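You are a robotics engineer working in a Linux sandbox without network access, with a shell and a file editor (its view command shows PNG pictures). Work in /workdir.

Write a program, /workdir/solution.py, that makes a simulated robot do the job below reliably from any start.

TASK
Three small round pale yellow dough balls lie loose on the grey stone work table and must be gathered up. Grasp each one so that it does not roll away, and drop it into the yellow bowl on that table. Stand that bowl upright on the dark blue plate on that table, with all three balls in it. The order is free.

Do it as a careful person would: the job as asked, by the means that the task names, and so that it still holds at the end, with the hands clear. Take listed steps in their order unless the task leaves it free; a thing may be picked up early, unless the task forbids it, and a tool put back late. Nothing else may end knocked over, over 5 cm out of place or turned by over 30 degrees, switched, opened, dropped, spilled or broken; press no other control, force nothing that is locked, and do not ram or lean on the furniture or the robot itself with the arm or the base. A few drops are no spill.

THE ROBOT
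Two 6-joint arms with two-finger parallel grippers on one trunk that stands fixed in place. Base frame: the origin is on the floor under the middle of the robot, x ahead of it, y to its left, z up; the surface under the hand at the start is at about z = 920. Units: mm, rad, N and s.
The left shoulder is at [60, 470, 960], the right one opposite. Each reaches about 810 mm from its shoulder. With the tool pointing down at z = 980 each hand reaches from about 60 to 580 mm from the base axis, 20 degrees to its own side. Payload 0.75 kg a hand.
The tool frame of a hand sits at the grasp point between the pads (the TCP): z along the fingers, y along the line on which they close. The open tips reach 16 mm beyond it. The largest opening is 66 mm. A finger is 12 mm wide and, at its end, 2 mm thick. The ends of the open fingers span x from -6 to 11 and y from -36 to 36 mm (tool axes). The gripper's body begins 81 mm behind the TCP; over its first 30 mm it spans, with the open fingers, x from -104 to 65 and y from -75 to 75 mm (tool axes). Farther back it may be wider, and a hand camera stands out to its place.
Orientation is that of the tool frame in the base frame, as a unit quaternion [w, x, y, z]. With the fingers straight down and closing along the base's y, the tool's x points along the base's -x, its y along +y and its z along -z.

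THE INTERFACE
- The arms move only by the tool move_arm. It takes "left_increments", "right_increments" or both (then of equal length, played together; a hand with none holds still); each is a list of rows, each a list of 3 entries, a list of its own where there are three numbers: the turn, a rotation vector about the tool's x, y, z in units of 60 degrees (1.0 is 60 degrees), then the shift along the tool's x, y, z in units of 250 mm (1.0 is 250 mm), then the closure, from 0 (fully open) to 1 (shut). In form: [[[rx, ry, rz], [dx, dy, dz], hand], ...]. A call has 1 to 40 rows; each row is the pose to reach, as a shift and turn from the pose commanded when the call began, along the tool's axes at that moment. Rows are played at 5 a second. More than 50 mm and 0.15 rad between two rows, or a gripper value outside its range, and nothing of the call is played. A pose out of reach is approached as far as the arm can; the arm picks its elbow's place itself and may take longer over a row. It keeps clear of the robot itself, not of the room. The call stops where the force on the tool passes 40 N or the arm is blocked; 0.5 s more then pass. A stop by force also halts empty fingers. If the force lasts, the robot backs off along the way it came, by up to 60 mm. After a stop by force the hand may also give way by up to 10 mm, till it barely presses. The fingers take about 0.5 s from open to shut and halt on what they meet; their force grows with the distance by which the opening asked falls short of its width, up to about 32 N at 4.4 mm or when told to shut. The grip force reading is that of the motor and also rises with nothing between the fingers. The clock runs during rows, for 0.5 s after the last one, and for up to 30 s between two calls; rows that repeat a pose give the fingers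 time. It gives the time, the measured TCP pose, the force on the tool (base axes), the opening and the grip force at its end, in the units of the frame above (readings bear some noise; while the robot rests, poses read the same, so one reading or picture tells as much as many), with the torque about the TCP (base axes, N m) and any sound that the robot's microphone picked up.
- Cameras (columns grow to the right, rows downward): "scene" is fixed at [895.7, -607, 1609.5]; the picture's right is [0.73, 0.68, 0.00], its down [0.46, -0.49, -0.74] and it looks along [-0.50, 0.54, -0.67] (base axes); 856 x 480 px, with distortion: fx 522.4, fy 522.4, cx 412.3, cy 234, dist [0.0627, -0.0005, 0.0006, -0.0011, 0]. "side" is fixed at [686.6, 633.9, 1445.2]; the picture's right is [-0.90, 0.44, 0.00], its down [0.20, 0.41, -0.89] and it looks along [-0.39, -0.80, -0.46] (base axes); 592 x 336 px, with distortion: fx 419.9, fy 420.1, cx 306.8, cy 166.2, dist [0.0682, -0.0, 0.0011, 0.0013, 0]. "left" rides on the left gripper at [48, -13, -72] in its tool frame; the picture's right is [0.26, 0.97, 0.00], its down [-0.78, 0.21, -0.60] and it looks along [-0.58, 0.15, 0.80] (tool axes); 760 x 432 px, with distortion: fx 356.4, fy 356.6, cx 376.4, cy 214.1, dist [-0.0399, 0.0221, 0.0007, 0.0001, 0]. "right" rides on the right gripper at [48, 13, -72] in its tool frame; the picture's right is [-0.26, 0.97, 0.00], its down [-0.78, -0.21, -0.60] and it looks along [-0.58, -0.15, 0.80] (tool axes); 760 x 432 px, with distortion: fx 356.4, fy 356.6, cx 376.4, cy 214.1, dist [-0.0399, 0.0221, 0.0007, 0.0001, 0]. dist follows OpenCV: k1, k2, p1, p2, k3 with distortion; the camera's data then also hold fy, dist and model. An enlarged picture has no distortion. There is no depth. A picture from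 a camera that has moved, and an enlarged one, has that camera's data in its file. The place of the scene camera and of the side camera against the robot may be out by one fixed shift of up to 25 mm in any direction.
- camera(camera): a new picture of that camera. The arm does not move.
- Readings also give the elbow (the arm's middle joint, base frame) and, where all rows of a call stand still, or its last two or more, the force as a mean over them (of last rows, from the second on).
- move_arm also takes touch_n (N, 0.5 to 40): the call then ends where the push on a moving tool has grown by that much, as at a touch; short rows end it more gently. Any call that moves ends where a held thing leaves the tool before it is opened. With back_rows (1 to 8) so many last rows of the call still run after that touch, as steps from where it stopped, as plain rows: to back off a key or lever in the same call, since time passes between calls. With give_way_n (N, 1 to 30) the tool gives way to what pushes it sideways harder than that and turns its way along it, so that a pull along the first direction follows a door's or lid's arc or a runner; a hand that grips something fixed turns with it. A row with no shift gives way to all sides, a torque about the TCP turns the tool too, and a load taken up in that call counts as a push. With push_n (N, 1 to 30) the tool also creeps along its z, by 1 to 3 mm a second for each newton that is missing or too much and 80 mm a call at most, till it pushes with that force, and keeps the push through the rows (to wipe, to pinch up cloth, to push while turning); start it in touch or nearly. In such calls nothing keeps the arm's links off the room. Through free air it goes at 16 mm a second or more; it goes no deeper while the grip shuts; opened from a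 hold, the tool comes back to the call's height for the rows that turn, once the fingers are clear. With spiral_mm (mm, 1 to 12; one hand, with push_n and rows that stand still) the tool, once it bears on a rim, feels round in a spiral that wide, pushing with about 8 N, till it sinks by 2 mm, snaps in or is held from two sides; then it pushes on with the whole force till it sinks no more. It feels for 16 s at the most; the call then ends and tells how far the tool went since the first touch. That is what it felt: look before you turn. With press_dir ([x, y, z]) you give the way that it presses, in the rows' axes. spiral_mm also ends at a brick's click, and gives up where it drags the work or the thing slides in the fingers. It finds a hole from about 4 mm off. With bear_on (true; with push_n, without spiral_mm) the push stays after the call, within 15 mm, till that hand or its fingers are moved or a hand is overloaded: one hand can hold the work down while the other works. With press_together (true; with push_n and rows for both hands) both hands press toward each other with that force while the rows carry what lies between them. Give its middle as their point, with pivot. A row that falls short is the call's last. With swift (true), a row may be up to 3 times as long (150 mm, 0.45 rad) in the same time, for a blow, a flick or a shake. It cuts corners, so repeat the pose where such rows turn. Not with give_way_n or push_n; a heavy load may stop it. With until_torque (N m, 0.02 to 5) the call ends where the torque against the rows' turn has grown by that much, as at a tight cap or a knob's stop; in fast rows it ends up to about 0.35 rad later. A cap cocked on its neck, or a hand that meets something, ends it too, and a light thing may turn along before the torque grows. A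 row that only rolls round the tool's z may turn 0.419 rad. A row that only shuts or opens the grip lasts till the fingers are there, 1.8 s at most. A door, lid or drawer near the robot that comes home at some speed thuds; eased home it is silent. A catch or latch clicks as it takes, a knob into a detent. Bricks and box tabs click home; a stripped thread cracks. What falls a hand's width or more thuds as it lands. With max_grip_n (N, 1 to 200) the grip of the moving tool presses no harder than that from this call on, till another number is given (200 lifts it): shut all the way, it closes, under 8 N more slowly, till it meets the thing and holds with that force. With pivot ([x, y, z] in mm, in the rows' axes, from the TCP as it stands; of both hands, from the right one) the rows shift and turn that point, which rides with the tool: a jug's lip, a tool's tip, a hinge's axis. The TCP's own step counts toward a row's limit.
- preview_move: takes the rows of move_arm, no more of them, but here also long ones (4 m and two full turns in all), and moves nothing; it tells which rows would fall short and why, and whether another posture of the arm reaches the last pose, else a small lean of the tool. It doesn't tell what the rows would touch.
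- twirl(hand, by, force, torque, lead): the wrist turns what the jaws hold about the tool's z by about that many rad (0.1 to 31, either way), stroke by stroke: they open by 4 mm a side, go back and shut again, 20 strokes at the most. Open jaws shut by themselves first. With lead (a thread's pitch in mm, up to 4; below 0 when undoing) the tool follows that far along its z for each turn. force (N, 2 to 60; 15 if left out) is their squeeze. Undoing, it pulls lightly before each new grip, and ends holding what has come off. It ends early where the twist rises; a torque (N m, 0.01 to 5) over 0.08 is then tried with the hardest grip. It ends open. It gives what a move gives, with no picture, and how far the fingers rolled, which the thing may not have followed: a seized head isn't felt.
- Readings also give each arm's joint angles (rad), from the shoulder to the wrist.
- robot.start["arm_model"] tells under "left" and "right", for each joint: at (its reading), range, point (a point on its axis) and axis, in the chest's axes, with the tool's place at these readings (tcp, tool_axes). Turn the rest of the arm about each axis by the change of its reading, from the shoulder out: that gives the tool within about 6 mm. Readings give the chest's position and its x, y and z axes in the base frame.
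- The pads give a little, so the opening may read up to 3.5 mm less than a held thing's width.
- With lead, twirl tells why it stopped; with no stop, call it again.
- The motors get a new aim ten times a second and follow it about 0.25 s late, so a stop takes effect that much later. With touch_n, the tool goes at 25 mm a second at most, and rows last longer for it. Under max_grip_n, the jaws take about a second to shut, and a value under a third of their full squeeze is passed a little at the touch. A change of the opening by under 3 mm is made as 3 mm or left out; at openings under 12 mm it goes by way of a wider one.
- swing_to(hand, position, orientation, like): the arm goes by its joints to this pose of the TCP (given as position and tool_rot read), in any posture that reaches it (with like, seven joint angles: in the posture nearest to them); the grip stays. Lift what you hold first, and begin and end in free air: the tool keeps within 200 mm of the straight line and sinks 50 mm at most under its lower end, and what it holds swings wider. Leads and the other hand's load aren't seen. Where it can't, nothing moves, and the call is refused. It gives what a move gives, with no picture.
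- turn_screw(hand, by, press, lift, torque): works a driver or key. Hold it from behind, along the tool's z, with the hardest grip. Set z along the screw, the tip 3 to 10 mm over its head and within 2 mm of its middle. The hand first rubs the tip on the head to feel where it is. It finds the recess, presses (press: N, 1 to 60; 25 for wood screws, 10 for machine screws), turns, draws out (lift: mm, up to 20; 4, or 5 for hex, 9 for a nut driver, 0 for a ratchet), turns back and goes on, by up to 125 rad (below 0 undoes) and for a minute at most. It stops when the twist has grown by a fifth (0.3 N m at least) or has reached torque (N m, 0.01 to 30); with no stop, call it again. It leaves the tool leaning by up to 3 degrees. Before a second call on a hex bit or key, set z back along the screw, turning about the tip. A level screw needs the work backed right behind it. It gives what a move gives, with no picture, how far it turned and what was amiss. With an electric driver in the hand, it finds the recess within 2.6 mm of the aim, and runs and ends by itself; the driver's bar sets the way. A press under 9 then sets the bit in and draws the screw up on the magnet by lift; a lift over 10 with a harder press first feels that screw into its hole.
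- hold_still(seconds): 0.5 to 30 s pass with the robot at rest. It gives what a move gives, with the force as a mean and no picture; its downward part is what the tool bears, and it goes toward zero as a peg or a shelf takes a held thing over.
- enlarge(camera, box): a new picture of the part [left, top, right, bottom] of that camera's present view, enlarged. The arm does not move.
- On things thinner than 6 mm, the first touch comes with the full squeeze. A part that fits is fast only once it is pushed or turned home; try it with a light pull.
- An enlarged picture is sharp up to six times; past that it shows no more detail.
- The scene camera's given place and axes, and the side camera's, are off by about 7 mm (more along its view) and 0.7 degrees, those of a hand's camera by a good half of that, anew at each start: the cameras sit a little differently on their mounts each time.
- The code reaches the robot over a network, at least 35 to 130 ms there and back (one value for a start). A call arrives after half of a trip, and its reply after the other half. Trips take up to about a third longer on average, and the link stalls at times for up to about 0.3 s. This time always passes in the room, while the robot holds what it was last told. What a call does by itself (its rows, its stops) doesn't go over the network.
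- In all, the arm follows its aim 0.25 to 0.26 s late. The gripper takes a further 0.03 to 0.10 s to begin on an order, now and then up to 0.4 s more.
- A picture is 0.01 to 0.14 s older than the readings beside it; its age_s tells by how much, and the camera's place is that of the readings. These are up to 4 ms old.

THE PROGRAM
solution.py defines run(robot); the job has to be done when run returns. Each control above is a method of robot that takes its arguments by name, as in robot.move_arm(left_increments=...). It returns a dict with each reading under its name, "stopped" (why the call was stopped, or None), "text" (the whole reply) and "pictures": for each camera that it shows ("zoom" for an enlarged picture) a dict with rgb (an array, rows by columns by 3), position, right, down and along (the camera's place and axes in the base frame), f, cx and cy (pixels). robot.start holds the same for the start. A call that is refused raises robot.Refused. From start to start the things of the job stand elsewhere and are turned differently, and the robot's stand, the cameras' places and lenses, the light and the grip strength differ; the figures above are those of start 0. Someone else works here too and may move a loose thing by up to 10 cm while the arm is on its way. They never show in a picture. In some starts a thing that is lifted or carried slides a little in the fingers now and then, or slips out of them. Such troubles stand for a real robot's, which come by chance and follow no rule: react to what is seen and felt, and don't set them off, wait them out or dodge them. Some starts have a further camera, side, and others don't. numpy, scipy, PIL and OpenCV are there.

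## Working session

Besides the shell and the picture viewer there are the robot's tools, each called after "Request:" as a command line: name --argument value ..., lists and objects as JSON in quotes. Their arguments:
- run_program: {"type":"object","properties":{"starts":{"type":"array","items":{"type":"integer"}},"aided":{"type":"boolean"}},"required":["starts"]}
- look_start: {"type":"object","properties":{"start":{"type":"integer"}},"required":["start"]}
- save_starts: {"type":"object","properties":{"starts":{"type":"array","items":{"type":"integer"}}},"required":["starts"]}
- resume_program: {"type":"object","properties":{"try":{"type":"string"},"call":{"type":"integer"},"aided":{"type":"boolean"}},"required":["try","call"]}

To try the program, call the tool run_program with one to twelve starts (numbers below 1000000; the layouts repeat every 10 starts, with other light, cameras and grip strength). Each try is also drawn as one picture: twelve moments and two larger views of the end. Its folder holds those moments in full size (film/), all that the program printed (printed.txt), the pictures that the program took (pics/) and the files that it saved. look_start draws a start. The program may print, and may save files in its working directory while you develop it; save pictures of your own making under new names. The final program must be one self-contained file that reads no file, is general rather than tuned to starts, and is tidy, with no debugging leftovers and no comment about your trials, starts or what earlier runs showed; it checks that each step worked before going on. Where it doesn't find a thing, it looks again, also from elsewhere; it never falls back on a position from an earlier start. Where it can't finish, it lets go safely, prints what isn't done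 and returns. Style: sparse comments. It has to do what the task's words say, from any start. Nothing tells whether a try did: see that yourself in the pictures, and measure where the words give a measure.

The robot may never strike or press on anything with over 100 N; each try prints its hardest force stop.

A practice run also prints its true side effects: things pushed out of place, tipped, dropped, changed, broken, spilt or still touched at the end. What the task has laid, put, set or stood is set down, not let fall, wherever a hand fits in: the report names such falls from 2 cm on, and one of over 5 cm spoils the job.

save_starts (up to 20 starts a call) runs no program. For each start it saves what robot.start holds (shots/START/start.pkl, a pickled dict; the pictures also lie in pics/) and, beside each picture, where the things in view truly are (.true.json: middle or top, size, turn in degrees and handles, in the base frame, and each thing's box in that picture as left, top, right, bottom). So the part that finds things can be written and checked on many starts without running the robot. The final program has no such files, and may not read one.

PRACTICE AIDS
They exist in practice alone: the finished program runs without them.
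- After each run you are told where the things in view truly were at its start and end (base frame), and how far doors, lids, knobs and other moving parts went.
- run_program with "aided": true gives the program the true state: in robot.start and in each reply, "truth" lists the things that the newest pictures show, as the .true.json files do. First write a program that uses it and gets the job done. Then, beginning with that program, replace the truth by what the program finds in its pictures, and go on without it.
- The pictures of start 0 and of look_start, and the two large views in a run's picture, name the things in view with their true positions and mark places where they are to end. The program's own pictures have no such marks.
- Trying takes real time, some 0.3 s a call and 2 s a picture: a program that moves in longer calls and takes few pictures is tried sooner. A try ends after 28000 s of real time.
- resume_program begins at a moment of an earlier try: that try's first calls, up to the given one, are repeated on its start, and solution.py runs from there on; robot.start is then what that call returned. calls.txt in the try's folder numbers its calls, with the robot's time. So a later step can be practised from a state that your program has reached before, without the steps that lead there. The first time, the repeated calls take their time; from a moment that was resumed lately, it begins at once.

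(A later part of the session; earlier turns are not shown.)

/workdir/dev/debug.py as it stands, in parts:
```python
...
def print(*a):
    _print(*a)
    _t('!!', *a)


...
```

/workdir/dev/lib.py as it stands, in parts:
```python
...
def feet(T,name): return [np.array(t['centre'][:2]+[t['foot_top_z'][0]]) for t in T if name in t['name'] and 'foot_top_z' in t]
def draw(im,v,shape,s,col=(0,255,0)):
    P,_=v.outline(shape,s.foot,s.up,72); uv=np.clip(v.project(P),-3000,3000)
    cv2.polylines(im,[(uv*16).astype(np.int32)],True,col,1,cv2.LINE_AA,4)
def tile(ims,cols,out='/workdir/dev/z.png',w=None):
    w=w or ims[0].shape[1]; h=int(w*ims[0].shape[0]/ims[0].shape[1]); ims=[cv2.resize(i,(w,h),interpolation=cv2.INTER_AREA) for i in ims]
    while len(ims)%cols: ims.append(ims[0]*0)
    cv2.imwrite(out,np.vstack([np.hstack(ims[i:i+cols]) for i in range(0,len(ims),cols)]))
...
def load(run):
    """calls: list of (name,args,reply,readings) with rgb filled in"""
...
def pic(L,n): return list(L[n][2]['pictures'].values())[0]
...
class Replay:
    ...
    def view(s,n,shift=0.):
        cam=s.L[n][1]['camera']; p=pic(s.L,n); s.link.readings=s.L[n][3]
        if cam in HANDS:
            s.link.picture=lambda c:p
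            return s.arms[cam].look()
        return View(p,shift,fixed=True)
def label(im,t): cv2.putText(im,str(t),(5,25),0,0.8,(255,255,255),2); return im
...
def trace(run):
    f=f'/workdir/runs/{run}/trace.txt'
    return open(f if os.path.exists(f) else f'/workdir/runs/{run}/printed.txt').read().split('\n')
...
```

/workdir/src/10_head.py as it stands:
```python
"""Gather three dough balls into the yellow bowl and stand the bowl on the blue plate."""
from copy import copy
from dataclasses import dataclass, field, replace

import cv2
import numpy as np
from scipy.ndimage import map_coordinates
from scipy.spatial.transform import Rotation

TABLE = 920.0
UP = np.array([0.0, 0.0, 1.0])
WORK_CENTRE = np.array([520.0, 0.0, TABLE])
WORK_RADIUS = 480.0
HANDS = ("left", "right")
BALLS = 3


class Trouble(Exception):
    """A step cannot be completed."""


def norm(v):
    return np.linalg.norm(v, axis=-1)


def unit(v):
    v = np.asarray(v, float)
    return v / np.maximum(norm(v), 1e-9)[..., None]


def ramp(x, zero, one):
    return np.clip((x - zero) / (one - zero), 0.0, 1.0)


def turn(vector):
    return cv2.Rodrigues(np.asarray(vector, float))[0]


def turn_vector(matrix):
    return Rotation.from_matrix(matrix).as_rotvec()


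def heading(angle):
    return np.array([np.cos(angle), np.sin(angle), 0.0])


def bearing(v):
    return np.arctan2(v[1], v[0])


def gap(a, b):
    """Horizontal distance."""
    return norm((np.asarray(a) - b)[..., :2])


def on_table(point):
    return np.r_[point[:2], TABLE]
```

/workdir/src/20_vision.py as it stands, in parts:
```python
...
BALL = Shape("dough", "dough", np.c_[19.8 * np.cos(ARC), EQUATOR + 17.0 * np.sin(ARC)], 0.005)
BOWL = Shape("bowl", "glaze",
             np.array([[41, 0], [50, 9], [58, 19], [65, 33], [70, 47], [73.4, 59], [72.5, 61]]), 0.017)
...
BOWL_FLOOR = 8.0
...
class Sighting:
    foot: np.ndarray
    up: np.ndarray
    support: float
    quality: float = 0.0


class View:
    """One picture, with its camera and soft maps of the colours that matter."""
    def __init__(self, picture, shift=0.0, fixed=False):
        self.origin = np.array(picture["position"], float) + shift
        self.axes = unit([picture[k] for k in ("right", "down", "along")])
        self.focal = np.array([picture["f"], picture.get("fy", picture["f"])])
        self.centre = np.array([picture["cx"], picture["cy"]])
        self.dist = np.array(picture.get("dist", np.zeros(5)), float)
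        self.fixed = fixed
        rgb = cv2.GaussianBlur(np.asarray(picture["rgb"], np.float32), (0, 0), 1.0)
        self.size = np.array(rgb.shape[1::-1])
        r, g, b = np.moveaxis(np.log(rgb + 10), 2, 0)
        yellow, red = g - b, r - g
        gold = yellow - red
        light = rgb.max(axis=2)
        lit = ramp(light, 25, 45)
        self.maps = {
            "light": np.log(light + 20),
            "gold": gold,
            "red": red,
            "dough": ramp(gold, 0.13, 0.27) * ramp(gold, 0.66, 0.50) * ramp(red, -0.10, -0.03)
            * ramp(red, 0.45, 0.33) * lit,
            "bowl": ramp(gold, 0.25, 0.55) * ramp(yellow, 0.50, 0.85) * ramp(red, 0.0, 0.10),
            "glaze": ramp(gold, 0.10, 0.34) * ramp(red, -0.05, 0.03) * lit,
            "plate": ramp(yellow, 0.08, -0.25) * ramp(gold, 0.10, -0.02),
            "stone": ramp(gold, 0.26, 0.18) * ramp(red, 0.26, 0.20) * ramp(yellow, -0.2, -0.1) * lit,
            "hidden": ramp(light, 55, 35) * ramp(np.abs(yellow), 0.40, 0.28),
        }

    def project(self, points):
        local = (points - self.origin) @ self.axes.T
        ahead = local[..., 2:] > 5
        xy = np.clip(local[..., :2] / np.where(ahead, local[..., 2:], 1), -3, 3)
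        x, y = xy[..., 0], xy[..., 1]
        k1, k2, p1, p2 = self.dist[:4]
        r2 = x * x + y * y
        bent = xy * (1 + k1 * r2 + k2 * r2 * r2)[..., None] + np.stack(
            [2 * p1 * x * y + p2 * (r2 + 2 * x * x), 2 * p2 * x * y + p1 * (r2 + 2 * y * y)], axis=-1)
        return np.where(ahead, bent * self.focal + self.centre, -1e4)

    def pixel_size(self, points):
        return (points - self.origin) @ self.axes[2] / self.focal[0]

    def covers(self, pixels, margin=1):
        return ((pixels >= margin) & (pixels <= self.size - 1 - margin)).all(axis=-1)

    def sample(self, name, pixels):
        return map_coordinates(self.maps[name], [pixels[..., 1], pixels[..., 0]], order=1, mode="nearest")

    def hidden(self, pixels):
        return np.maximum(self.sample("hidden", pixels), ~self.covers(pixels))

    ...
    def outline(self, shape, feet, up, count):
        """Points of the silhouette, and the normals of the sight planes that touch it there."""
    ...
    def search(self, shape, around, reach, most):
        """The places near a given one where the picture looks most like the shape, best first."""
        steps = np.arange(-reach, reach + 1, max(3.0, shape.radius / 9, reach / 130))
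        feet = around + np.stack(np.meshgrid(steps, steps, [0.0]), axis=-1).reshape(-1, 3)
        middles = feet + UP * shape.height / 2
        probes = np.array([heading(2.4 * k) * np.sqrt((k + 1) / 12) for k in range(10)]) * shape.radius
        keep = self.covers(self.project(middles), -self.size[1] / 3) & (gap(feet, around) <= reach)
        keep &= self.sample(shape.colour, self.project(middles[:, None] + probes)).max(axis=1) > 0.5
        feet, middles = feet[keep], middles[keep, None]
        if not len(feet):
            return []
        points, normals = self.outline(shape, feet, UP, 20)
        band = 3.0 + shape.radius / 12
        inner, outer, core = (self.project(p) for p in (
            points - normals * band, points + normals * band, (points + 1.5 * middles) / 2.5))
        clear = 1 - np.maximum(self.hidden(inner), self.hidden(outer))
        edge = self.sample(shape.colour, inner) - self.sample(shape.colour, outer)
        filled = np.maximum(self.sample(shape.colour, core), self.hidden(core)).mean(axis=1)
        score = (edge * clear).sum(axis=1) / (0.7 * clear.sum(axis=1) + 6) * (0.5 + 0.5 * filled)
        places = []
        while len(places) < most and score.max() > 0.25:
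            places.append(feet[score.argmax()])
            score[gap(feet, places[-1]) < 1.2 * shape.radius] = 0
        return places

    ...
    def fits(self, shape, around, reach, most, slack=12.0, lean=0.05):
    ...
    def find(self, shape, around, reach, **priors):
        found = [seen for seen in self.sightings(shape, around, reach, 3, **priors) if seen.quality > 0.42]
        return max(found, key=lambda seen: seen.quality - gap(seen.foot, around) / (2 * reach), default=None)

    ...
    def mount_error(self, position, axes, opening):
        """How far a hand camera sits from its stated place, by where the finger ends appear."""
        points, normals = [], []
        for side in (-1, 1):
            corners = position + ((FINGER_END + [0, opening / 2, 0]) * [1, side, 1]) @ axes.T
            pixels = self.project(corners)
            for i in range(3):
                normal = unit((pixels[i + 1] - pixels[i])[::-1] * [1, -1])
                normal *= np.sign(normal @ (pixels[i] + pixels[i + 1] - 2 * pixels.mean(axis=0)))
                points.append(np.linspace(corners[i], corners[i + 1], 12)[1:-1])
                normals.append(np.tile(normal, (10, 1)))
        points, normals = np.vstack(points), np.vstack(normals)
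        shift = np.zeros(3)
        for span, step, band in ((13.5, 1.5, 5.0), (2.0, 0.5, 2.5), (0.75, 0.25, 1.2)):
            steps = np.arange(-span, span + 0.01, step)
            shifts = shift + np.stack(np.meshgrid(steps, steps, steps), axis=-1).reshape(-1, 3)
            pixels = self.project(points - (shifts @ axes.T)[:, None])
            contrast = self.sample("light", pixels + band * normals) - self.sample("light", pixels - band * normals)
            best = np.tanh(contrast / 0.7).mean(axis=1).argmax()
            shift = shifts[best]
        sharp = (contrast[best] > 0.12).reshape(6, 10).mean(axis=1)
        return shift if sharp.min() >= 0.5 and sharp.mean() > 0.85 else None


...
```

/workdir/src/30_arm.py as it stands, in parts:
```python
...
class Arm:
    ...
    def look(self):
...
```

View /workdir/dev/z.png

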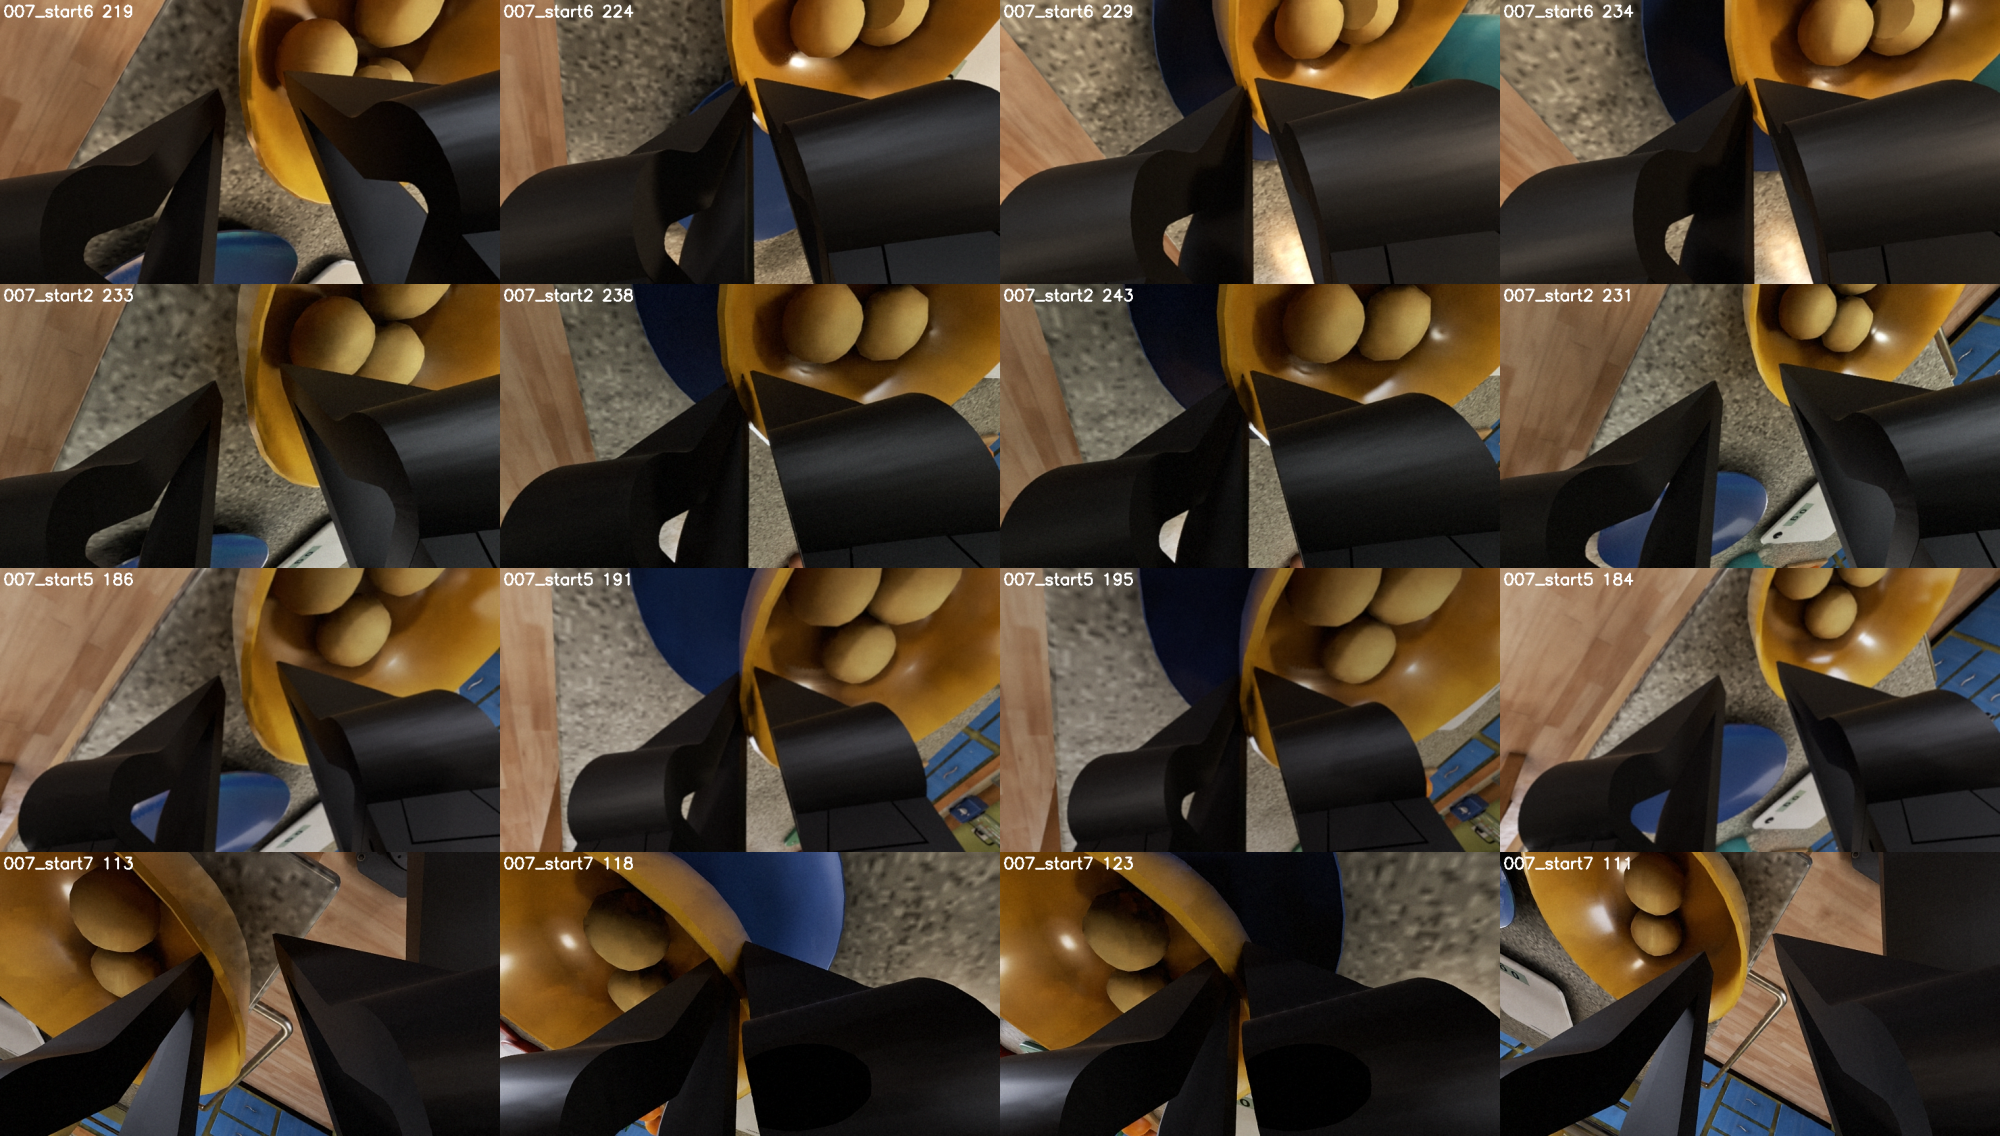

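```bash
cd /workdir/dev && cat > t11.py <<'E'
from lib import *
rows=[]
for run in sorted(os.listdir('../runs')):
    if not re.match('00[67]',run): continue
    L=load(run); rp=Replay(L); seenpos=set()
    for n,(name,args,o,last) in enumerate(L):
        if name!='camera' or args['camera']=='scene': continue
        h=args['camera']
        key=(h,)+tuple(np.round(np.array(last[h+'_position'])/15))
        if key in seenpos or last[h+'_width']<50: continue
        seenpos.add(key)
        v=rp.view(n); T=o['truth']
        bowl=feet(T,'bowl')
        rgb=pic(L,n)['rgb'].astype(np.float32)
        for f in feet(T,'ball'):
            if f[2]>924 or (bowl and gap(f,bowl[0])<70): continue
            px=v.project(f[None]+UP*14)
            if not v.covers(px,10)[0] or v.hidden(px)[0]>0.5: continue
            c=list(v.fits(BALL,f,30,2))
            if not c: rows.append((run,n,None,f)); print(run,n,'nofit',f,px); continue
            s=max(c,key=lambda s:s.support)
            P,N=v.outline(BALL,s.foot,UP,48); mid=s.foot+UP*15
            core=v.project(np.vstack([mid+(P-mid)*k for k in (.3,.6,.82)])); ring=v.project(np.vstack([P+N*8,P+N*15]))
            core=core[v.hidden(core)<.5]; ring=ring[v.hidden(ring)<.5]
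            if len(core)<20 or len(ring)<10: continue
            g,r=v.sample('gold',core),v.sample('red',core)
            rows.append((run,n,s,f))
            if s.quality<0.6 or len(rows)%12==0:
                print(run,n,h,'q%.2f sup%.2f'%(s.quality,s.support),'gold',np.percentile(g,[10,50,90])*100,'red',np.percentile(r,[10,50,90])*100,'L %.0f'%np.exp(np.median(v.sample('light',core))),'| ring gold',np.percentile(v.sample('gold',ring),[10,50,90])*100,'red %.0f'%(100*np.median(v.sample('red',ring))),'L %.0f'%np.exp(np.median(v.sample('light',ring))), 'px',px[0])
print(len(rows))
E
time python3 t11.py
```

```text
006_start0 19 right q0.90 sup0.76 gold [29.7 35.2 42.5] red [10.6 16.3 20.2] L 108 | ring gold [ 7.9 11.5 52.7] red 6 L 117 px [365.8 184.8]
006_start0 68 right q1.00 sup0.96 gold [27.6 29.9 33.3] red [ 6.9  9.5 12.7] L 222 | ring gold [ 4.5  8.6 13.6] red 5 L 141 px [379.3 126.8]
006_start4 5 right q0.00 sup0.56 gold [22.1 30.4 66.9] red [10.3 15.8 30.1] L 228 | ring gold [ 2.1  3.8 77.3] red 25 L 206 px [471.2 212.2]
006_start4 10 right q0.44 sup0.81 gold [23.2 28.9 32.8] red [10.7 15.5 21.5] L 202 | ring gold [ 1.3  3.1 58.4] red 21 L 185 px [535.8  90.3]
006_start4 13 right q0.58 sup0.44 gold [23.4 30.2 34.8] red [11.4 19.1 28.5] L 194 | ring gold [2.8 4.9 7.4] red 14 L 150 px [521.1  94.8]
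006_start4 17 right q1.00 sup0.51 gold [26.7 32.3 35.9] red [15.8 26.7 31.1] L 160 | ring gold [ 2.9  4.7 14.7] red 14 L 121 px [637.7  79.2]
006_start4 19 right q0.00 sup0.10 gold [28.3 31.7 40.5] red [22.6 29.  32.8] L 116 | ring gold [ 3.7 11.8 17.8] red 17 L 73 px [697.  102.2]
006_start4 31 right q0.00 sup0.61 gold [19.8 27.7 33.3] red [ 9.7 14.7 22.9] L 220 | ring gold [ 1.9  3.6 80. ] red 24 L 198 px [451.9 190.5]
006_start4 38 right q0.52 sup0.64 gold [19.  25.9 33.4] red [ 9.3 13.8 23.1] L 206 | ring gold [3.5 4.4 5.8] red 14 L 142 px [385.4 123.6]
006_start4 60 left q0.68 sup0.92 gold [19.9 25.  33. ] red [10.4 12.8 16.7] L 228 | ring gold [-1.1  2.   3.6] red 15 L 156 px [337.5 159.7]
007_start1 5 right q0.04 sup0.56 gold [22.7 30.6 47.1] red [ 3.9  9.  24.7] L 213 | ring gold [ 4.4  6.8 85.5] red 14 L 196 px [466.1 190.5]
007_start1 13 right q0.61 sup0.61 gold [22.8 29.8 33. ] red [ 3.8  8.4 14.9] L 197 | ring gold [5.  6.1 7.4] red 3 L 160 px [373.3 119.6]
007_start1 42 right q1.00 sup0.94 gold [28.3 29.8 31.1] red [ 6.5  9.8 17.2] L 199 | ring gold [3.9 5.3 7. ] red 4 L 170 px [379.2 180.5]
007_start1 59 left q0.00 sup0.74 gold [14.8 17.8 24.3] red [ 8.5  9.6 12.3] L 251 | ring gold [-0.7  1.1  2.6] red 9 L 175 px [342.3 146.1]
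007_start1 75 left q0.00 sup0.69 gold [14.9 17.7 23.2] red [ 8.5  9.5 13.2] L 244 | ring gold [0.1 1.2 2.5] red 9 L 170 px [389.  220.2]
007_start1 79 left q0.00 sup0.53 gold [15.6 18.4 22.4] red [ 8.9  9.6 12.8] L 236 | ring gold [-0.5  1.   2.6] red 9 L 174 px [253.  249.4]
007_start1 81 left q0.00 sup0.71 gold [14.7 17.6 25.4] red [ 8.4  9.5 13.2] L 250 | ring gold [-0.2  1.3  2.6] red 9 L 171 px [390.3 156.2]
007_start13 9 left q1.00 sup1.00 gold [25.9 30.5 36.9] red [0.6 2.6 6.7] L 220 | ring gold [ 3.2  8.4 11.1] red 2 L 132 px [346.1  97.8]
007_start13 35 left q0.96 sup0.96 gold [27.1 30.6 34.8] red [1.  3.4 7. ] L 219 | ring gold [8.  9.1 9.9] red 2 L 129 px [387.7 220.1]
007_start13 50 left q0.54 sup0.32 gold [26.9 28.5 31.2] red [2.3 3.9 6. ] L 213 | ring gold [ 7.   8.8 10.2] red 2 L 134 px [568.7 189. ]
007_start13 71 right q0.80 sup0.82 gold [22.6 26.2 30.2] red [10.8 16.3 24.1] L 191 | ring gold [3.4 4.4 6.1] red 12 L 146 px [403.5 110.9]
007_start13 152 left q0.83 sup0.83 gold [27.2 29.4 35.4] red [1.1 2.6 7. ] L 225 | ring gold [ 6.6  8.4 10. ] red 2 L 134 px [356.3 117.8]
007_start2 15 left q1.00 sup0.97 gold [32.2 34.6 36.4] red [ 8.2 12.7 15.9] L 173 | ring gold [ 7.1  9.7 11.7] red 4 L 116 px [390.4 112. ]
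007_start2 42 left q0.51 sup0.64 gold [31.8 34.  36. ] red [ 9.7 14.4 17.3] L 182 | ring gold [12.  33.9 51.9] red 8 L 134 px [457.4 244.7]
007_start2 101 left q1.00 sup0.90 gold [32.3 34.1 36.9] red [10.  13.  17.4] L 163 | ring gold [ 7.5  9.9 13.5] red 4 L 116 px [410. 164.]
007_start3 16 left q0.92 sup0.85 gold [23.3 26.4 31.5] red [ 7.7  9.  12. ] L 224 | ring gold [1.3 6.9 8.7] red 8 L 149 px [339.7 292.3]
007_start3 41 left q0.44 sup0.53 gold [20.2 23.4 27.1] red [ 6.7  7.4 10.9] L 223 | ring gold [5.7 7.1 8.6] red 9 L 145 px [545.5 137. ]
007_start3 43 left q0.41 sup0.33 gold [21.4 24.6 26.4] red [ 7.1  8.4 11.8] L 205 | ring gold [5.8 7.1 8.3] red 9 L 142 px [582.4 179.7]
007_start3 100 right q1.00 sup0.93 gold [25.7 32.1 35.3] red [ 8.9 11.6 17.1] L 220 | ring gold [ 2.6  8.1 10.3] red 9 L 174 px [371.8  75.2]
007_start3 327 left q0.77 sup1.00 gold [20.2 25.  30.7] red [ 6.5  8.3 10.1] L 255 | ring gold [5.7 6.6 7.9] red 9 L 162 px [343.9 151.1]
007_start5 11 right q0.49 sup0.78 gold [27.3 30.3 32. ] red [10.4 15.9 21.5] L 190 | ring gold [ 2.7  9.4 27.4] red 5 L 149 px [423.7 171.9]
007_start5 11 right q0.73 sup0.89 gold [26.6 30.3 32.3] red [11.2 15.6 20.3] L 190 | ring gold [ 6.3  9.6 16.8] red 6 L 123 px [567.7  78.4]
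007_start5 13 right q0.43 sup0.68 gold [27.4 30.2 31.9] red [10.2 15.6 22.1] L 201 | ring gold [ 2.   9.3 29.8] red 4 L 159 px [417.  178.7]
007_start5 13 right q0.57 sup0.53 gold [27.7 30.4 32.2] red [12.2 16.8 18.2] L 189 | ring gold [ 6.   9.7 14.3] red -41 L 129 px [650.7  36.1]
007_start5 15 right q0.25 sup0.46 gold [26.6 30.3 32.1] red [10.5 13.1 17.1] L 182 | ring gold [ 0.4 10.8 32.9] red 15 L 127 px [422.7 201.7]
007_start5 17 right q0.19 sup0.33 gold [27.5 29.6 32.2] red [10.8 17.9 20.1] L 140 | ring gold [ 3.9 27.1 38.6] red 18 L 145 px [428.2 219.8]
007_start5 17 right q0.56 sup0.47 gold [26.7 29.2 34.9] red [18.1 20.5 23. ] L 138 | ring gold [ 5.  12.2 45. ] red 10 L 118 px [375.6 200.4]
007_start5 42 right q0.96 sup0.96 gold [24.  28.6 31.7] red [ 8.7 11.  17. ] L 206 | ring gold [5.4 7.1 8.4] red 7 L 150 px [481.5 244.7]
007_start5 47 right q0.47 sup0.72 gold [29.8 33.  41.1] red [11.8 20.5 30.4] L 154 | ring gold [ 5.5 11.  27.4] red -39 L 126 px [592.7  69.4]
007_start5 59 right q0.71 sup0.86 gold [20.5 25.9 31. ] red [ 7.   8.8 17. ] L 222 | ring gold [5.1 6.5 8.5] red 8 L 135 px [400.2 122.2]
007_start5 100 left q1.00 sup0.99 gold [27.7 29.9 31.8] red [10.7 11.5 13.1] L 217 | ring gold [ 5.7  7.8 10.5] red 9 L 149 px [362.9 103.8]
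007_start5 137 right q0.00 sup0.39 gold [27.7 29.7 31.4] red [13.7 15.9 17.2] L 170 | ring gold [ 5.2  9.9 29.1] red 14 L 125 px [96.8 42.1]
007_start5 154 left q1.00 sup1.00 gold [24.  29.  32.6] red [ 9.3 10.7 13.5] L 220 | ring gold [3.9 4.9 8. ] red 8 L 160 px [336.3 182.7]
007_start6 12 left q1.00 sup0.64 gold [28.6 33.5 38.3] red [ 6.3  8.7 14.7] L 218 | ring gold [11.4 12.9 14.3] red 9 L 149 px [272.6 176.5]
007_start6 31 left q1.00 sup0.88 gold [31.2 35.2 39.5] red [ 6.9 11.1 20.4] L 197 | ring gold [12.3 14.4 17.5] red 8 L 128 px [645.9 105.4]
007_start6 69 left q1.00 sup0.94 gold [32.6 34.7 37.8] red [10.3 12.  18.5] L 175 | ring gold [10.8 12.9 15.7] red 8 L 141 px [394.9 114.6]
007_start6 92 right q0.00 sup0.29 gold [ 6.5 30.1 43.4] red [ 8.3 23.3 38.4] L 220 | ring gold [ 9.7 32.1 84.6] red 26 L 170 px [416.  199.3]
007_start6 107 left q0.74 sup0.94 gold [35.  39.9 42.4] red [14.  19.1 22. ] L 170 | ring gold [10.3 12.8 40.7] red 11 L 104 px [401.4 160.3]
007_start6 162 left q1.00 sup0.96 gold [29.5 33.7 36.4] red [ 6.3  9.9 17.5] L 220 | ring gold [ 9.7 11.7 13.2] red 8 L 150 px [398.1 162.8]
007_start7 5 right q0.01 sup0.40 gold [22.  30.7 74.6] red [ 9.1 15.4 38.1] L 200 | ring gold [ 4.8  9.8 87.1] red 12 L 132 px [424.2 199.3]
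007_start7 5 right q0.59 sup0.68 gold [20.1 27.2 32.1] red [ 8.4 13.  17.9] L 206 | ring gold [-0.6  6.2  9.8] red 12 L 128 px [445.  237.7]
007_start7 8 right q0.58 sup0.68 gold [22.1 28.9 31.8] red [ 9.2 13.8 19. ] L 196 | ring gold [ 4.3  7.  11. ] red 11 L 111 px [371.8  91. ]
007_start7 8 right q0.55 sup0.58 gold [20.  28.2 31.3] red [ 8.8 12.6 15.4] L 201 | ring gold [1.  5.7 8.7] red 11 L 121 px [401.8 155.3]
007_start7 11 right q0.95 sup0.94 gold [26.9 29.1 31.8] red [12.7 16.5 22.6] L 177 | ring gold [ 7.1  9.2 11.7] red 12 L 114 px [344.6 217.5]
007_start7 11 right q0.57 sup0.57 gold [22.  28.  31.7] red [ 9.3 13.6 18.8] L 194 | ring gold [-1.1  6.   9.2] red 12 L 118 px [384.2 125.5]
007_start7 36 right q0.01 sup0.40 gold [23.  31.  76.1] red [10.7 17.  41. ] L 186 | ring gold [ 3.3  6.1 81.7] red 12 L 136 px [433.  204.4]
007_start7 39 right q0.29 sup0.60 gold [21.5 27.9 31.2] red [ 8.3 13.1 18.4] L 191 | ring gold [ 4.1  7.  76.3] red 11 L 123 px [399.3 106. ]
007_start7 76 right q0.35 sup0.64 gold [21.8 28.2 31.7] red [ 8.7 13.5 16.8] L 200 | ring gold [ 3.6  6.1 73.3] red 11 L 124 px [375.7 113.5]
007_start7 80 right q0.00 sup0.40 gold [22.4 30.9 79.1] red [ 9.5 16.7 40.3] L 188 | ring gold [ 3.8  6.4 79.4] red 12 L 132 px [424.4 204.4]
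007_start7 87 right q0.41 sup0.65 gold [22.  27.9 31.9] red [ 9.1 13.5 18. ] L 194 | ring gold [ 3.5  7.  55.5] red 11 L 121 px [376.4 107.1]
007_start7 90 right q0.35 sup0.67 gold [22.5 28.8 31.4] red [ 9.3 13.9 18.8] L 193 | ring gold [ 3.9  6.8 83.1] red 11 L 127 px [372.4 118.5]
007_start8 8 right q0.77 sup0.76 gold [24.3 27.2 30.2] red [13.3 17.  22.1] L 205 | ring gold [5.3 6.7 8.3] red 13 L 110 px [429.6 174.3]
007_start8 33 right q0.88 sup0.88 gold [25.  27.5 30.5] red [12.7 14.9 20.3] L 201 | ring gold [2.1 3.  4.4] red 12 L 113 px [410.5 141.9]
007_start9 5 left q0.95 sup0.88 gold [30.8 33.4 36. ] red [ 7.6  8.6 11.8] L 207 | ring gold [ 9.2 10.7 12.4] red 3 L 119 px [509.7 125.7]
007_start9 17 left q1.00 sup0.89 gold [32.  34.  36.2] red [ 8.6  9.9 12. ] L 176 | ring gold [ 9.2 11.8 15.8] red 3 L 114 px [385.3 158.8]
007_start9 71 left q1.00 sup0.92 gold [32.7 35.2 37.8] red [ 8.6 10.8 13.8] L 205 | ring gold [ 8.9 10.8 12.9] red 3 L 126 px [300.9 106.2]
007_start9 91 left q0.58 sup0.44 gold [32.3 34.2 36.9] red [ 8.3  9.9 12.1] L 154 | ring gold [ 4.   9.1 12.6] red 2 L 104 px [388.3 162. ]
007_start9 146 left q0.85 sup0.85 gold [30.  33.5 35.7] red [ 7.3  9.3 12.3] L 211 | ring gold [ 9.7 11.6 14.3] red 4 L 113 px [502.6 102.3]
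007_start9 185 left q0.51 sup0.76 gold [27.2 32.8 36. ] red [ 6.   9.9 12.7] L 206 | ring gold [10.  12.4 58.8] red 4 L 141 px [375.2 107.4]
007_start9 285 left q1.00 sup0.90 gold [31.8 34.5 37.3] red [ 8.4 10.2 11.2] L 157 | ring gold [ 5.6  9.4 13.8] red 2 L 109 px [387.7 161.4]
437
real	0m35.595s
user	0m34.051s
sys	0m0.956s
```

```bash
cd /workdir/dev && cat > mkset.py <<'E'
from lib import *
# collect all hand/scene finds with truth into one list
out=[]
for run in sorted(os.listdir('../runs')):
    if not re.match(sys.argv[1],run): continue
    L=load(run); rp=Replay(L); seen=set()
    stage={}
    st=''
    for l in trace(run):
        if l.startswith('=='): st=l.split()[1]
        m=re.match(r"\s+#(\d+) camera",l)
        if m: stage[int(m[1])]=st
    for n,(name,args,o,last) in enumerate(L):
        if name!='camera' or not o.get('truth'): continue
        h=args['camera']; T=o['truth']
        things=tuple(sorted(tuple(np.round(np.array(t['centre'])/10)) for t in T if any(k in t['name'] for k in ('ball','bowl','plate'))))
        key=(h,stage[n],things)+(tuple(np.round(np.array(last[h+'_position'])/15)) if h!='scene' else ())
        if key in seen: continue
        seen.add(key)
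        p={k:v for k,v in pic(L,n).items() if k!='rgb'}
        d=dict(run=run,n=n,cam=h,stage=stage[n],pic=p,truth=T,read={k:v for k,v in last.items() if k not in('pictures','truth','text')})
        if h!='scene':
            rp.view(n); d['mount']=rp.arms[h].mount
        out.append(d)
pickle.dump(out,open(sys.argv[2],'wb')); print(len(out))
import collections; print(collections.Counter((d['cam']=='scene',d['stage']) for d in out))
E
python3 mkset.py '00[67]' set1.pkl
cat >> lib.py <<'E'
def dataset(*names):
    return [d for n in names for d in pickle.load(open(f'/workdir/dev/{n}.pkl','rb'))]
_ARMS={}
def dview(d):
    p=dict(d['pic'],rgb=cv2.imread(d['pic']['file'])[:,:,::-1].copy())
    if d['cam']=='scene': return View(p,0.,fixed=True),None
    if d['run'] not in _ARMS: _ARMS[d['run']]=Replay(load(d['run'])[:1])
    rp=_ARMS[d['run']]; a=rp.arms[d['cam']]; a.mount=d['mount']; rp.link.readings=d['read']; rp.link.picture=lambda c:p
    return a.look(),a
def dimg(d): return cv2.imread(d['pic']['file'])
def nballs(d):
    b=feet(d['truth'],'bowl')
    return sum(gap(f,b[0])<65 and f[2]<b[0][2]+45 for f in feet(d['truth'],'ball')) if b else None
E
cat > t12.py <<'E'
from lib import *
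D=[d for d in dataset('set1') if d['stage']=='survey' and d['cam']!='scene' and feet(d['truth'],'bowl')]
ims=[];ims2=[];seen=set()
for d in D:
    key=(d['run'],nballs(d),round(feet(d['truth'],'bowl')[0][0]/100))
    if key in seen: continue
    v,a=dview(d); s=v.find(BOWL,feet(d['truth'],'bowl')[0],60)
    if s is None: continue
    seen.add(key)
    c=v.project((s.foot+UP*40)[None])[0]
    im=cv2.getRectSubPix(dimg(d),(240,240),tuple(map(float,c)))
    g=cv2.getRectSubPix(v.maps['gold'].astype(np.float32),(240,240),tuple(map(float,c)))
    g=cv2.applyColorMap(np.clip(g*200,0,255).astype(np.uint8),cv2.COLORMAP_TURBO)
    ims.append(np.vstack([label(im,f"{d['run'][9:]} {d['n']} {key[1]}"),g]))
print(len(ims)); tile(ims[::2][:24] if len(ims)>30 else ims,8)
E
python3 t12.py
```

```text
681
Counter({(False, 'pick_ball'): 277, (True, 'drop_ball'): 82, (False, 'survey'): 80, (False, 'drop_ball'): 77, (True, 'survey'): 70, (False, 'pick_bowl'): 41, (False, 'move_bowl'): 16, (True, 'carry_bowl'): 15, (False, 'carry_bowl'): 15, (True, 'move_bowl'): 4, (False, 'register'): 2, (True, 'register'): 2})
40
```

View /workdir/dev/z.png

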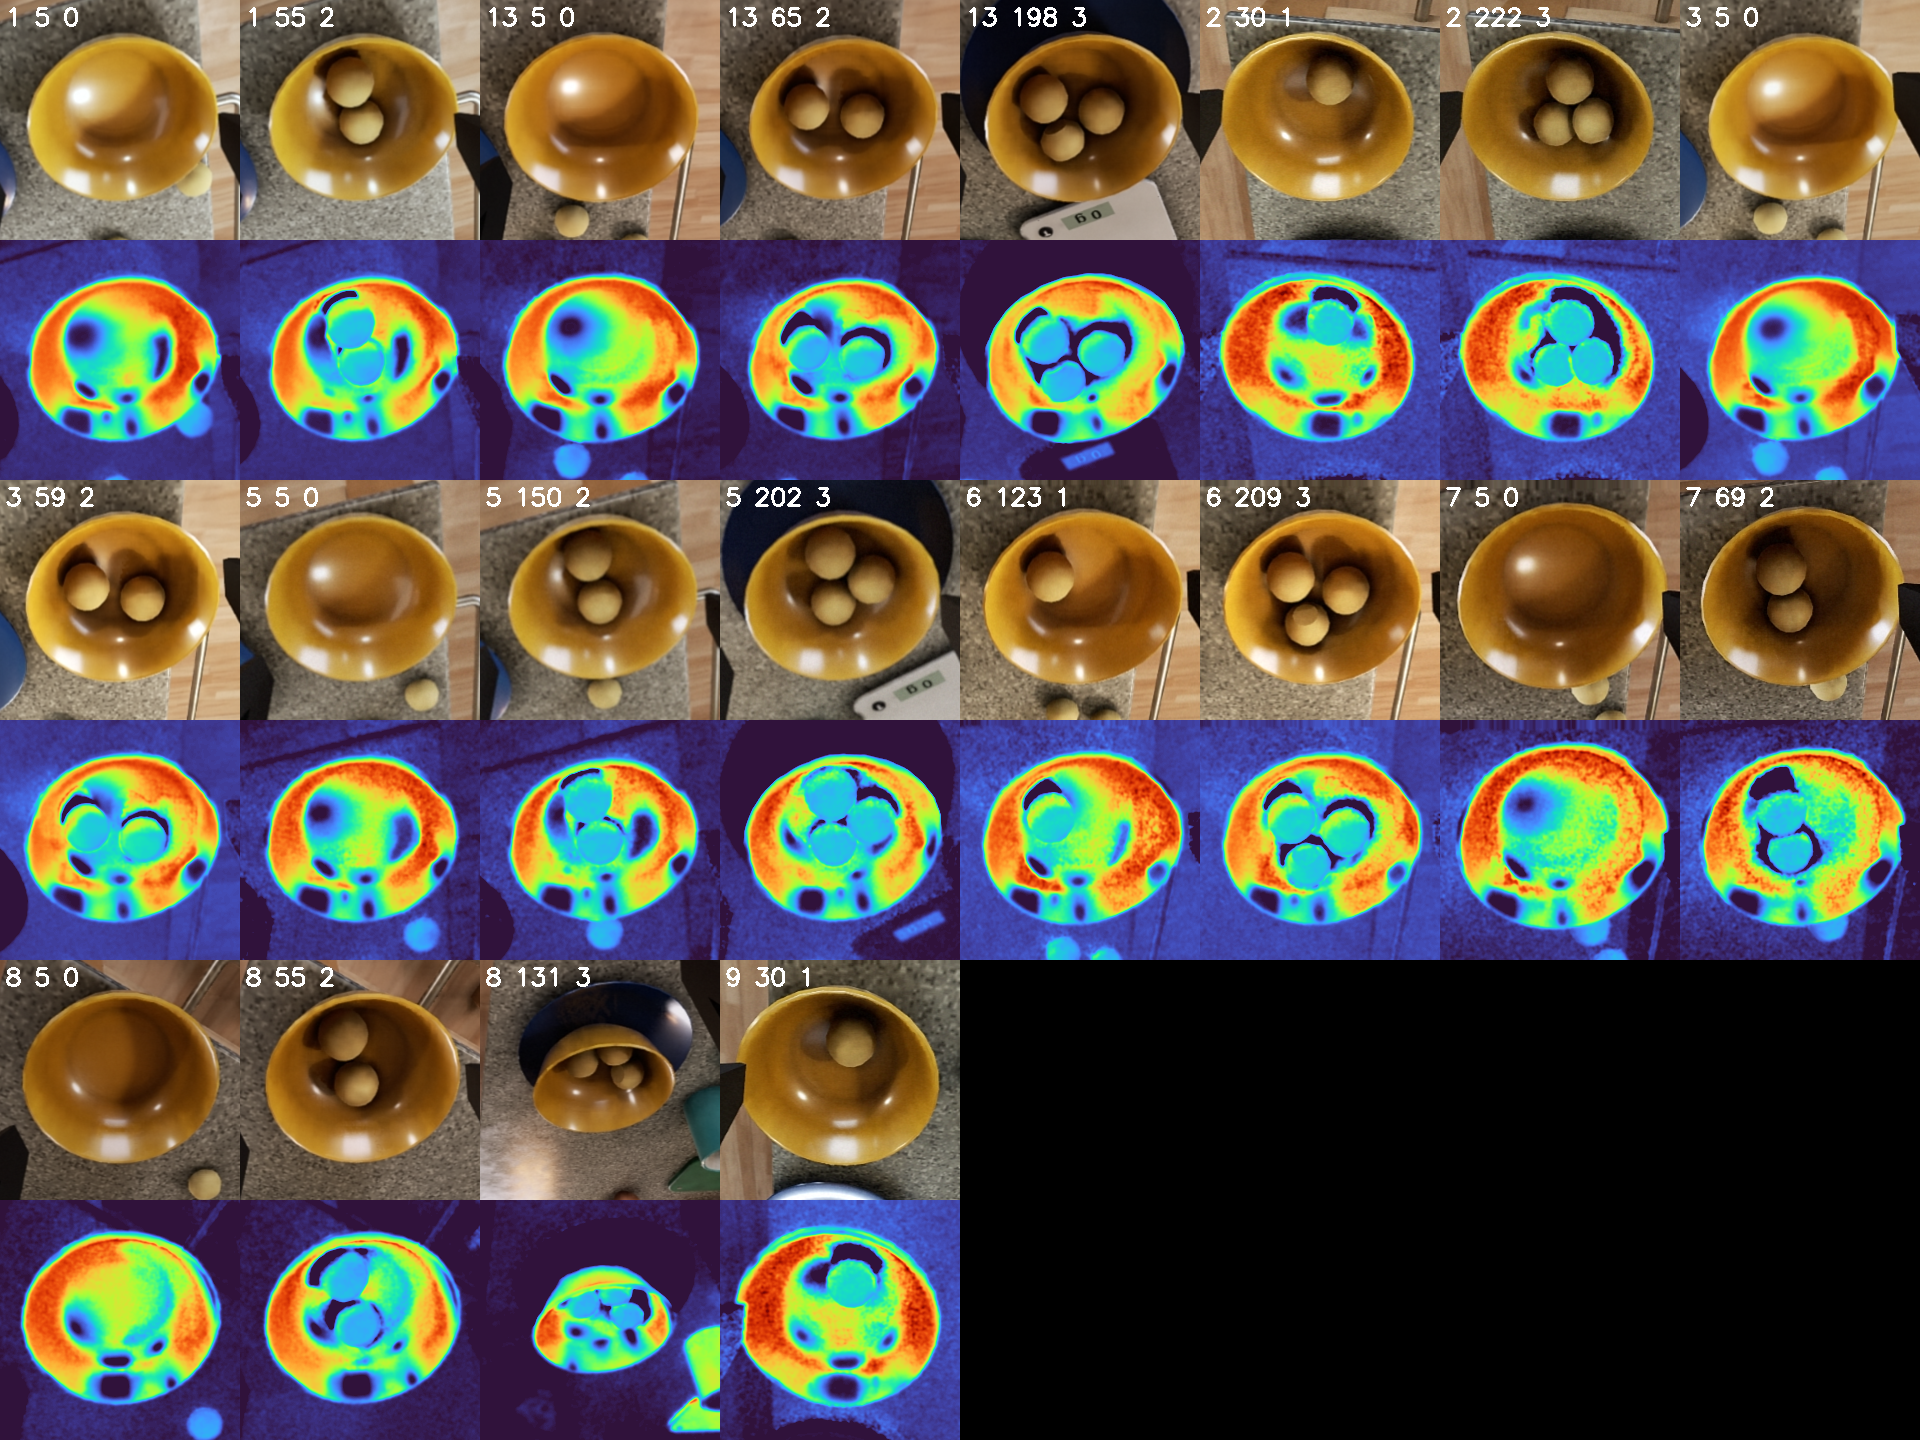

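```bash
cd /workdir/dev && cat > t13.py <<'E'
from lib import *
def contents(self, bowl, thr=0.5):
    steps = np.arange(-46, 47, 2.0)
    feet = np.stack(np.meshgrid(steps, steps, [BOWL_FLOOR, BOWL_FLOOR + 20]), axis=-1).reshape(-1, 3)
    feet = bowl + feet[gap(feet, 0) < 46]
    points, normals = self.outline(BALL, feet, UP, 24)
    light = self.sample("light", self.project(points[:, :, None] + normals[:, :, None] * np.arange(-6, 7, 1.5)[:, None]))
    steps = light[..., :-2] - light[..., 2:]
    sharp = np.abs(steps[..., 2:-2] - (steps[..., :-4] + steps[..., 4:]) / 2).max(axis=-1)
    middles = (feet + UP * BALL.height / 2)[:, None]
    gold = self.sample("gold", self.project(np.concatenate([middles + (points - middles) * k for k in (0.2, 0.5, 0.75)], axis=1)))
    even = ramp(np.abs(gold - np.median(gold, axis=1)[:, None]), 0.12, 0.05).mean(axis=1) * ramp(np.median(gold, axis=1), 0.7, 0.55)* ramp(np.median(gold, axis=1), 0.1, 0.2)
    score = ramp(sharp, 0.03, 0.10).mean(axis=1) * even
    pixels = self.project(middles[:, 0])
    out = []
    while len(out) < 4:
        i = score.argmax()
        out.append((feet[i], score[i]))
        score[norm(pixels - pixels[i]) * self.pixel_size(feet[i]) < 26] = 0
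    return out
D=[d for d in dataset('set1') if d['stage'] in('survey','register') and d['cam']!='scene' and feet(d['truth'],'bowl')]
ims=[];P=[];N=[]
for d in D:
    v,a=dview(d); s=v.find(BOWL,feet(d['truth'],'bowl')[0],60)
    if s is None: continue
    k=nballs(d); o=contents(v,s.foot); sc=[x[1] for x in o]
    P+=sc[:k]; N+=sc[k:]
    if min(sc[:k]+[1])<0.6 or max(sc[k:])>0.4:
        print(d['run'],d['n'],k,np.array(sc)*100)
        im=dimg(d)
        for f,q in o: draw(im,v,BALL,Sighting(f,UP,0),(0,255,0) if q>.5 else (0,0,255))
        c=v.project((s.foot+UP*40)[None])[0]
        ims.append(label(cv2.resize(cv2.getRectSubPix(im,(240,240),tuple(map(float,c))),(360,360)),f"{d['run'][9:]} {d['n']} {k}"))
print(np.sort(P)[:15]*100,np.sort(N)[-15:]*100,len(P),len(N))
if ims: tile(ims[:15],5)
E
time python3 t13.py
```

```text
007_start13 65 2 [87.6 81.6 49.9 22.5]
007_start13 98 2 [86.8 84.  49.6 25.8]
007_start13 131 2 [87.8 84.8 49.3 25.3]
007_start13 145 2 [85.8 85.6 51.5 24.1]
007_start2 89 2 [99.6 91.1 41.  25.8]
007_start3 59 2 [90.  86.2 50.7 26.1]
007_start3 92 2 [85.6 85.3 54.8 23.8]
007_start3 125 2 [87.7 84.2 48.7 27.5]
007_start3 191 2 [87.6 87.1 51.6 28.1]
007_start3 224 2 [86.9 84.2 47.9 28.7]
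007_start3 290 2 [87.8 85.6 49.  24.4]
007_start6 149 2 [86.  81.1 40.5 22.7]
007_start6 183 2 [84.8 78.6 48.7 22.6]
007_start7 69 2 [91.9 88.7 54.3 25.7]
007_start7 73 2 [82.2 49.2 47.8 18.8]
007_start7 80 2 [88.5 87.  48.  20.8]
007_start7 130 2 [95.1 85.4 53.3 29.9]
007_start8 55 2 [93.1 87.8 41.7 22.7]
007_start8 131 3 [92.1 82.9 55.7 33.1]
007_start9 207 2 [100.   91.5  46.3  22.1]
007_start9 240 2 [99.8 91.7 45.1 26.3]
007_start9 406 2 [99.9 92.  46.4 21.4]
[49.2 55.7 78.2 78.6 81.1 81.3 81.6 82.2 82.2 82.7 82.8 82.9 83.4 84.  84.2] [47.8 47.9 48.  48.7 48.7 49.  49.3 49.6 49.9 50.7 51.5 51.6 53.3 54.3 54.8] 122 190
real	0m34.103s
user	0m31.830s
sys	0m2.097s
```

```bash
cd /workdir && cp -r src dev/src_v1 && python3 - <<'E'
import re
p='src/20_vision.py'; s=open(p).read()
s=s.replace('''    support: float
    quality: float = 0.0
''','''    support: float = 0.0
    quality: float = 0.0
''')
s=s.replace('''        r, g, b = np.moveaxis(np.log(rgb + 10), 2, 0)
        yellow, red = g - b, r - g
        gold = yellow - red
''','''        r, g, b = np.moveaxis(np.log(rgb + 10) - self.colour_cast(rgb), 2, 0)
        yellow, red = g - b, r - g
        gold = yellow - red
''')
s=s.replace('''"dough": ramp(gold, 0.13, 0.27) *''','''"dough": ramp(gold, 0.13, 0.25) *''')
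s=s.replace('''    def project(self, points):
''','''    def colour_cast(self, rgb):
        """By how much the stone of the table is off its usual colour."""
        pixels = self.project(WORK_CENTRE + grid(np.arange(-240, 241, 8), [0]))
        columns, rows = pixels[self.covers(pixels)].astype(int).T
        r, g, b = np.log(rgb[rows, columns] + 10).T
        red, gold = r - g - 0.08, 2 * g - r - b - 0.08
        stone = (g > 4.2) & (np.abs(red) < 0.14) & (np.abs(gold) < 0.11)
        if stone.sum() < 40:
            return 0.0
        return np.array([np.median(red[stone]), 0, -np.median((red + gold)[stone])])

    def project(self, points):
''')
s=s.replace('''        steps = np.arange(-reach, reach + 1, max(3.0, shape.radius / 9, reach / 130))
        feet = around + np.stack(np.meshgrid(steps, steps, [0.0]), axis=-1).reshape(-1, 3)
''','''        feet = around + grid(np.arange(-reach, reach + 1, max(3.0, shape.radius / 9, reach / 130)), [0])
''')
s=s.replace('''        points, normals = self.outline(shape, feet, UP, 20)
''','''        points, normals = self.outline(shape, feet, UP, 20 if len(feet) > 500 else 60)
''')
s=s.replace('''        score = (edge * clear).sum(axis=1) / (0.7 * clear.sum(axis=1) + 6) * (0.5 + 0.5 * filled)
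''','''        score = (edge * clear).mean(axis=1) / (0.7 * clear.mean(axis=1) + 0.3) * (0.5 + 0.5 * filled)
''')
s=s.replace("score.max() > 0.25:","score.max() > 0.18:")
s=s.replace('''            shifts = shift + np.stack(np.meshgrid(steps, steps, steps), axis=-1).reshape(-1, 3)
''','''            shifts = shift + grid(steps, steps)
''')
open(p,'w').write(s)
p='src/10_head.py'; s=open(p).read()
s=s.replace('''def on_table(point):''','''def grid(steps, heights):
    return np.stack(np.meshgrid(steps, steps, heights), axis=-1).reshape(-1, 3).astype(float)


def on_table(point):''')
open(p,'w').write(s)
E
cd dev; cat t1.py; time python3 t1.py 0 40 scene
```

```text
exec(open('dev/lib.py').read())
good=[];bad=[];Q={'bowl':[],'plate':[]}; ims=[]
for s in range(int(sys.argv[1]),int(sys.argv[2])):
    d=pickle.load(open(f'shots/{s}/start.pkl','rb')); T=truth(s)
    for cam in sys.argv[3].split(','):
        if cam not in d['pictures']: continue
        v=View(d['pictures'][cam],fixed=True); C=WORK_CENTRE; out=''; E=[]; F={}
        for n,sh in (('bowl',BOWL),('plate',PLATE)):
            fs=v.sightings(sh,C,480,3); f=F[n]=fs[0] if fs else None
            if f is None: out+=' NO'+n
            else:
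                e=f.foot-feet(T,n)[0]; E.append(e[:2]); Q[n].append(f.quality)
                if norm(e)>70: out+=' FALSE'+n
                if len(fs)>1: out+=' second %s %.2f/%.2f'%(n,fs[1].quality,f.quality)
        v2=v.without(v.silhouette(BOWL,F['bowl'].foot,3)) if F['bowl'] else v
        bs=v2.sightings(BALL,C,480,25,slack=3)
        off=np.mean(E,0) if E else np.zeros(2); k=0; gb=[]
        for b in bs:
            e=min((b.foot-t for t in feet(T,'ball')),key=lambda e:norm(e[:2]-off))[:2]
            if norm(e-off)<25: good.append(b.quality); k+=1; E.append(e); gb.append(b.foot)
            else: bad.append((b.quality,s,*b.foot[:2]))
        if k<3: out+=' balls%d'%k
        E=np.array(E); sp=norm(E-E.mean(0)).max()
        if out or sp>10: print(s,cam,out,'off',off.round(),'spread %.0f'%sp)
        if s in (0,1,2,4,8,9) and cam=='scene':
            c=Clutter(v,[(BOWL,F['bowl'].foot),(PLATE,F['plate'].foot)]+[(BALL,b) for b in gb]); im=d['pictures'][cam]['rgb'][:,:,::-1].copy()
            im[c.view.maps['tall']==0]=(0,0,255); im[c.view.maps['flat']==0]=(255,0,255); ims.append(im)
np.set_printoptions(precision=2)
print('good',np.percentile(good,[0,2,10,50]),{k:np.percentile(q,[0,2,10,50]) for k,q in Q.items()}); bad=np.array(bad); print(len(bad)); print(bad[np.argsort(-bad[:,0])][:8])
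if ims: tile(ims,3,w=520)Traceback (most recent call last):
  File "/workdir/dev/t1.py", line 1, in <module>
    exec(open('dev/lib.py').read())
         ~~~~^^^^^^^^^^^^^^
FileNotFoundError: [Errno 2] No such file or directory: 'dev/lib.py'

real	0m0.031s
user	0m0.031s
sys	0m0.000s
```

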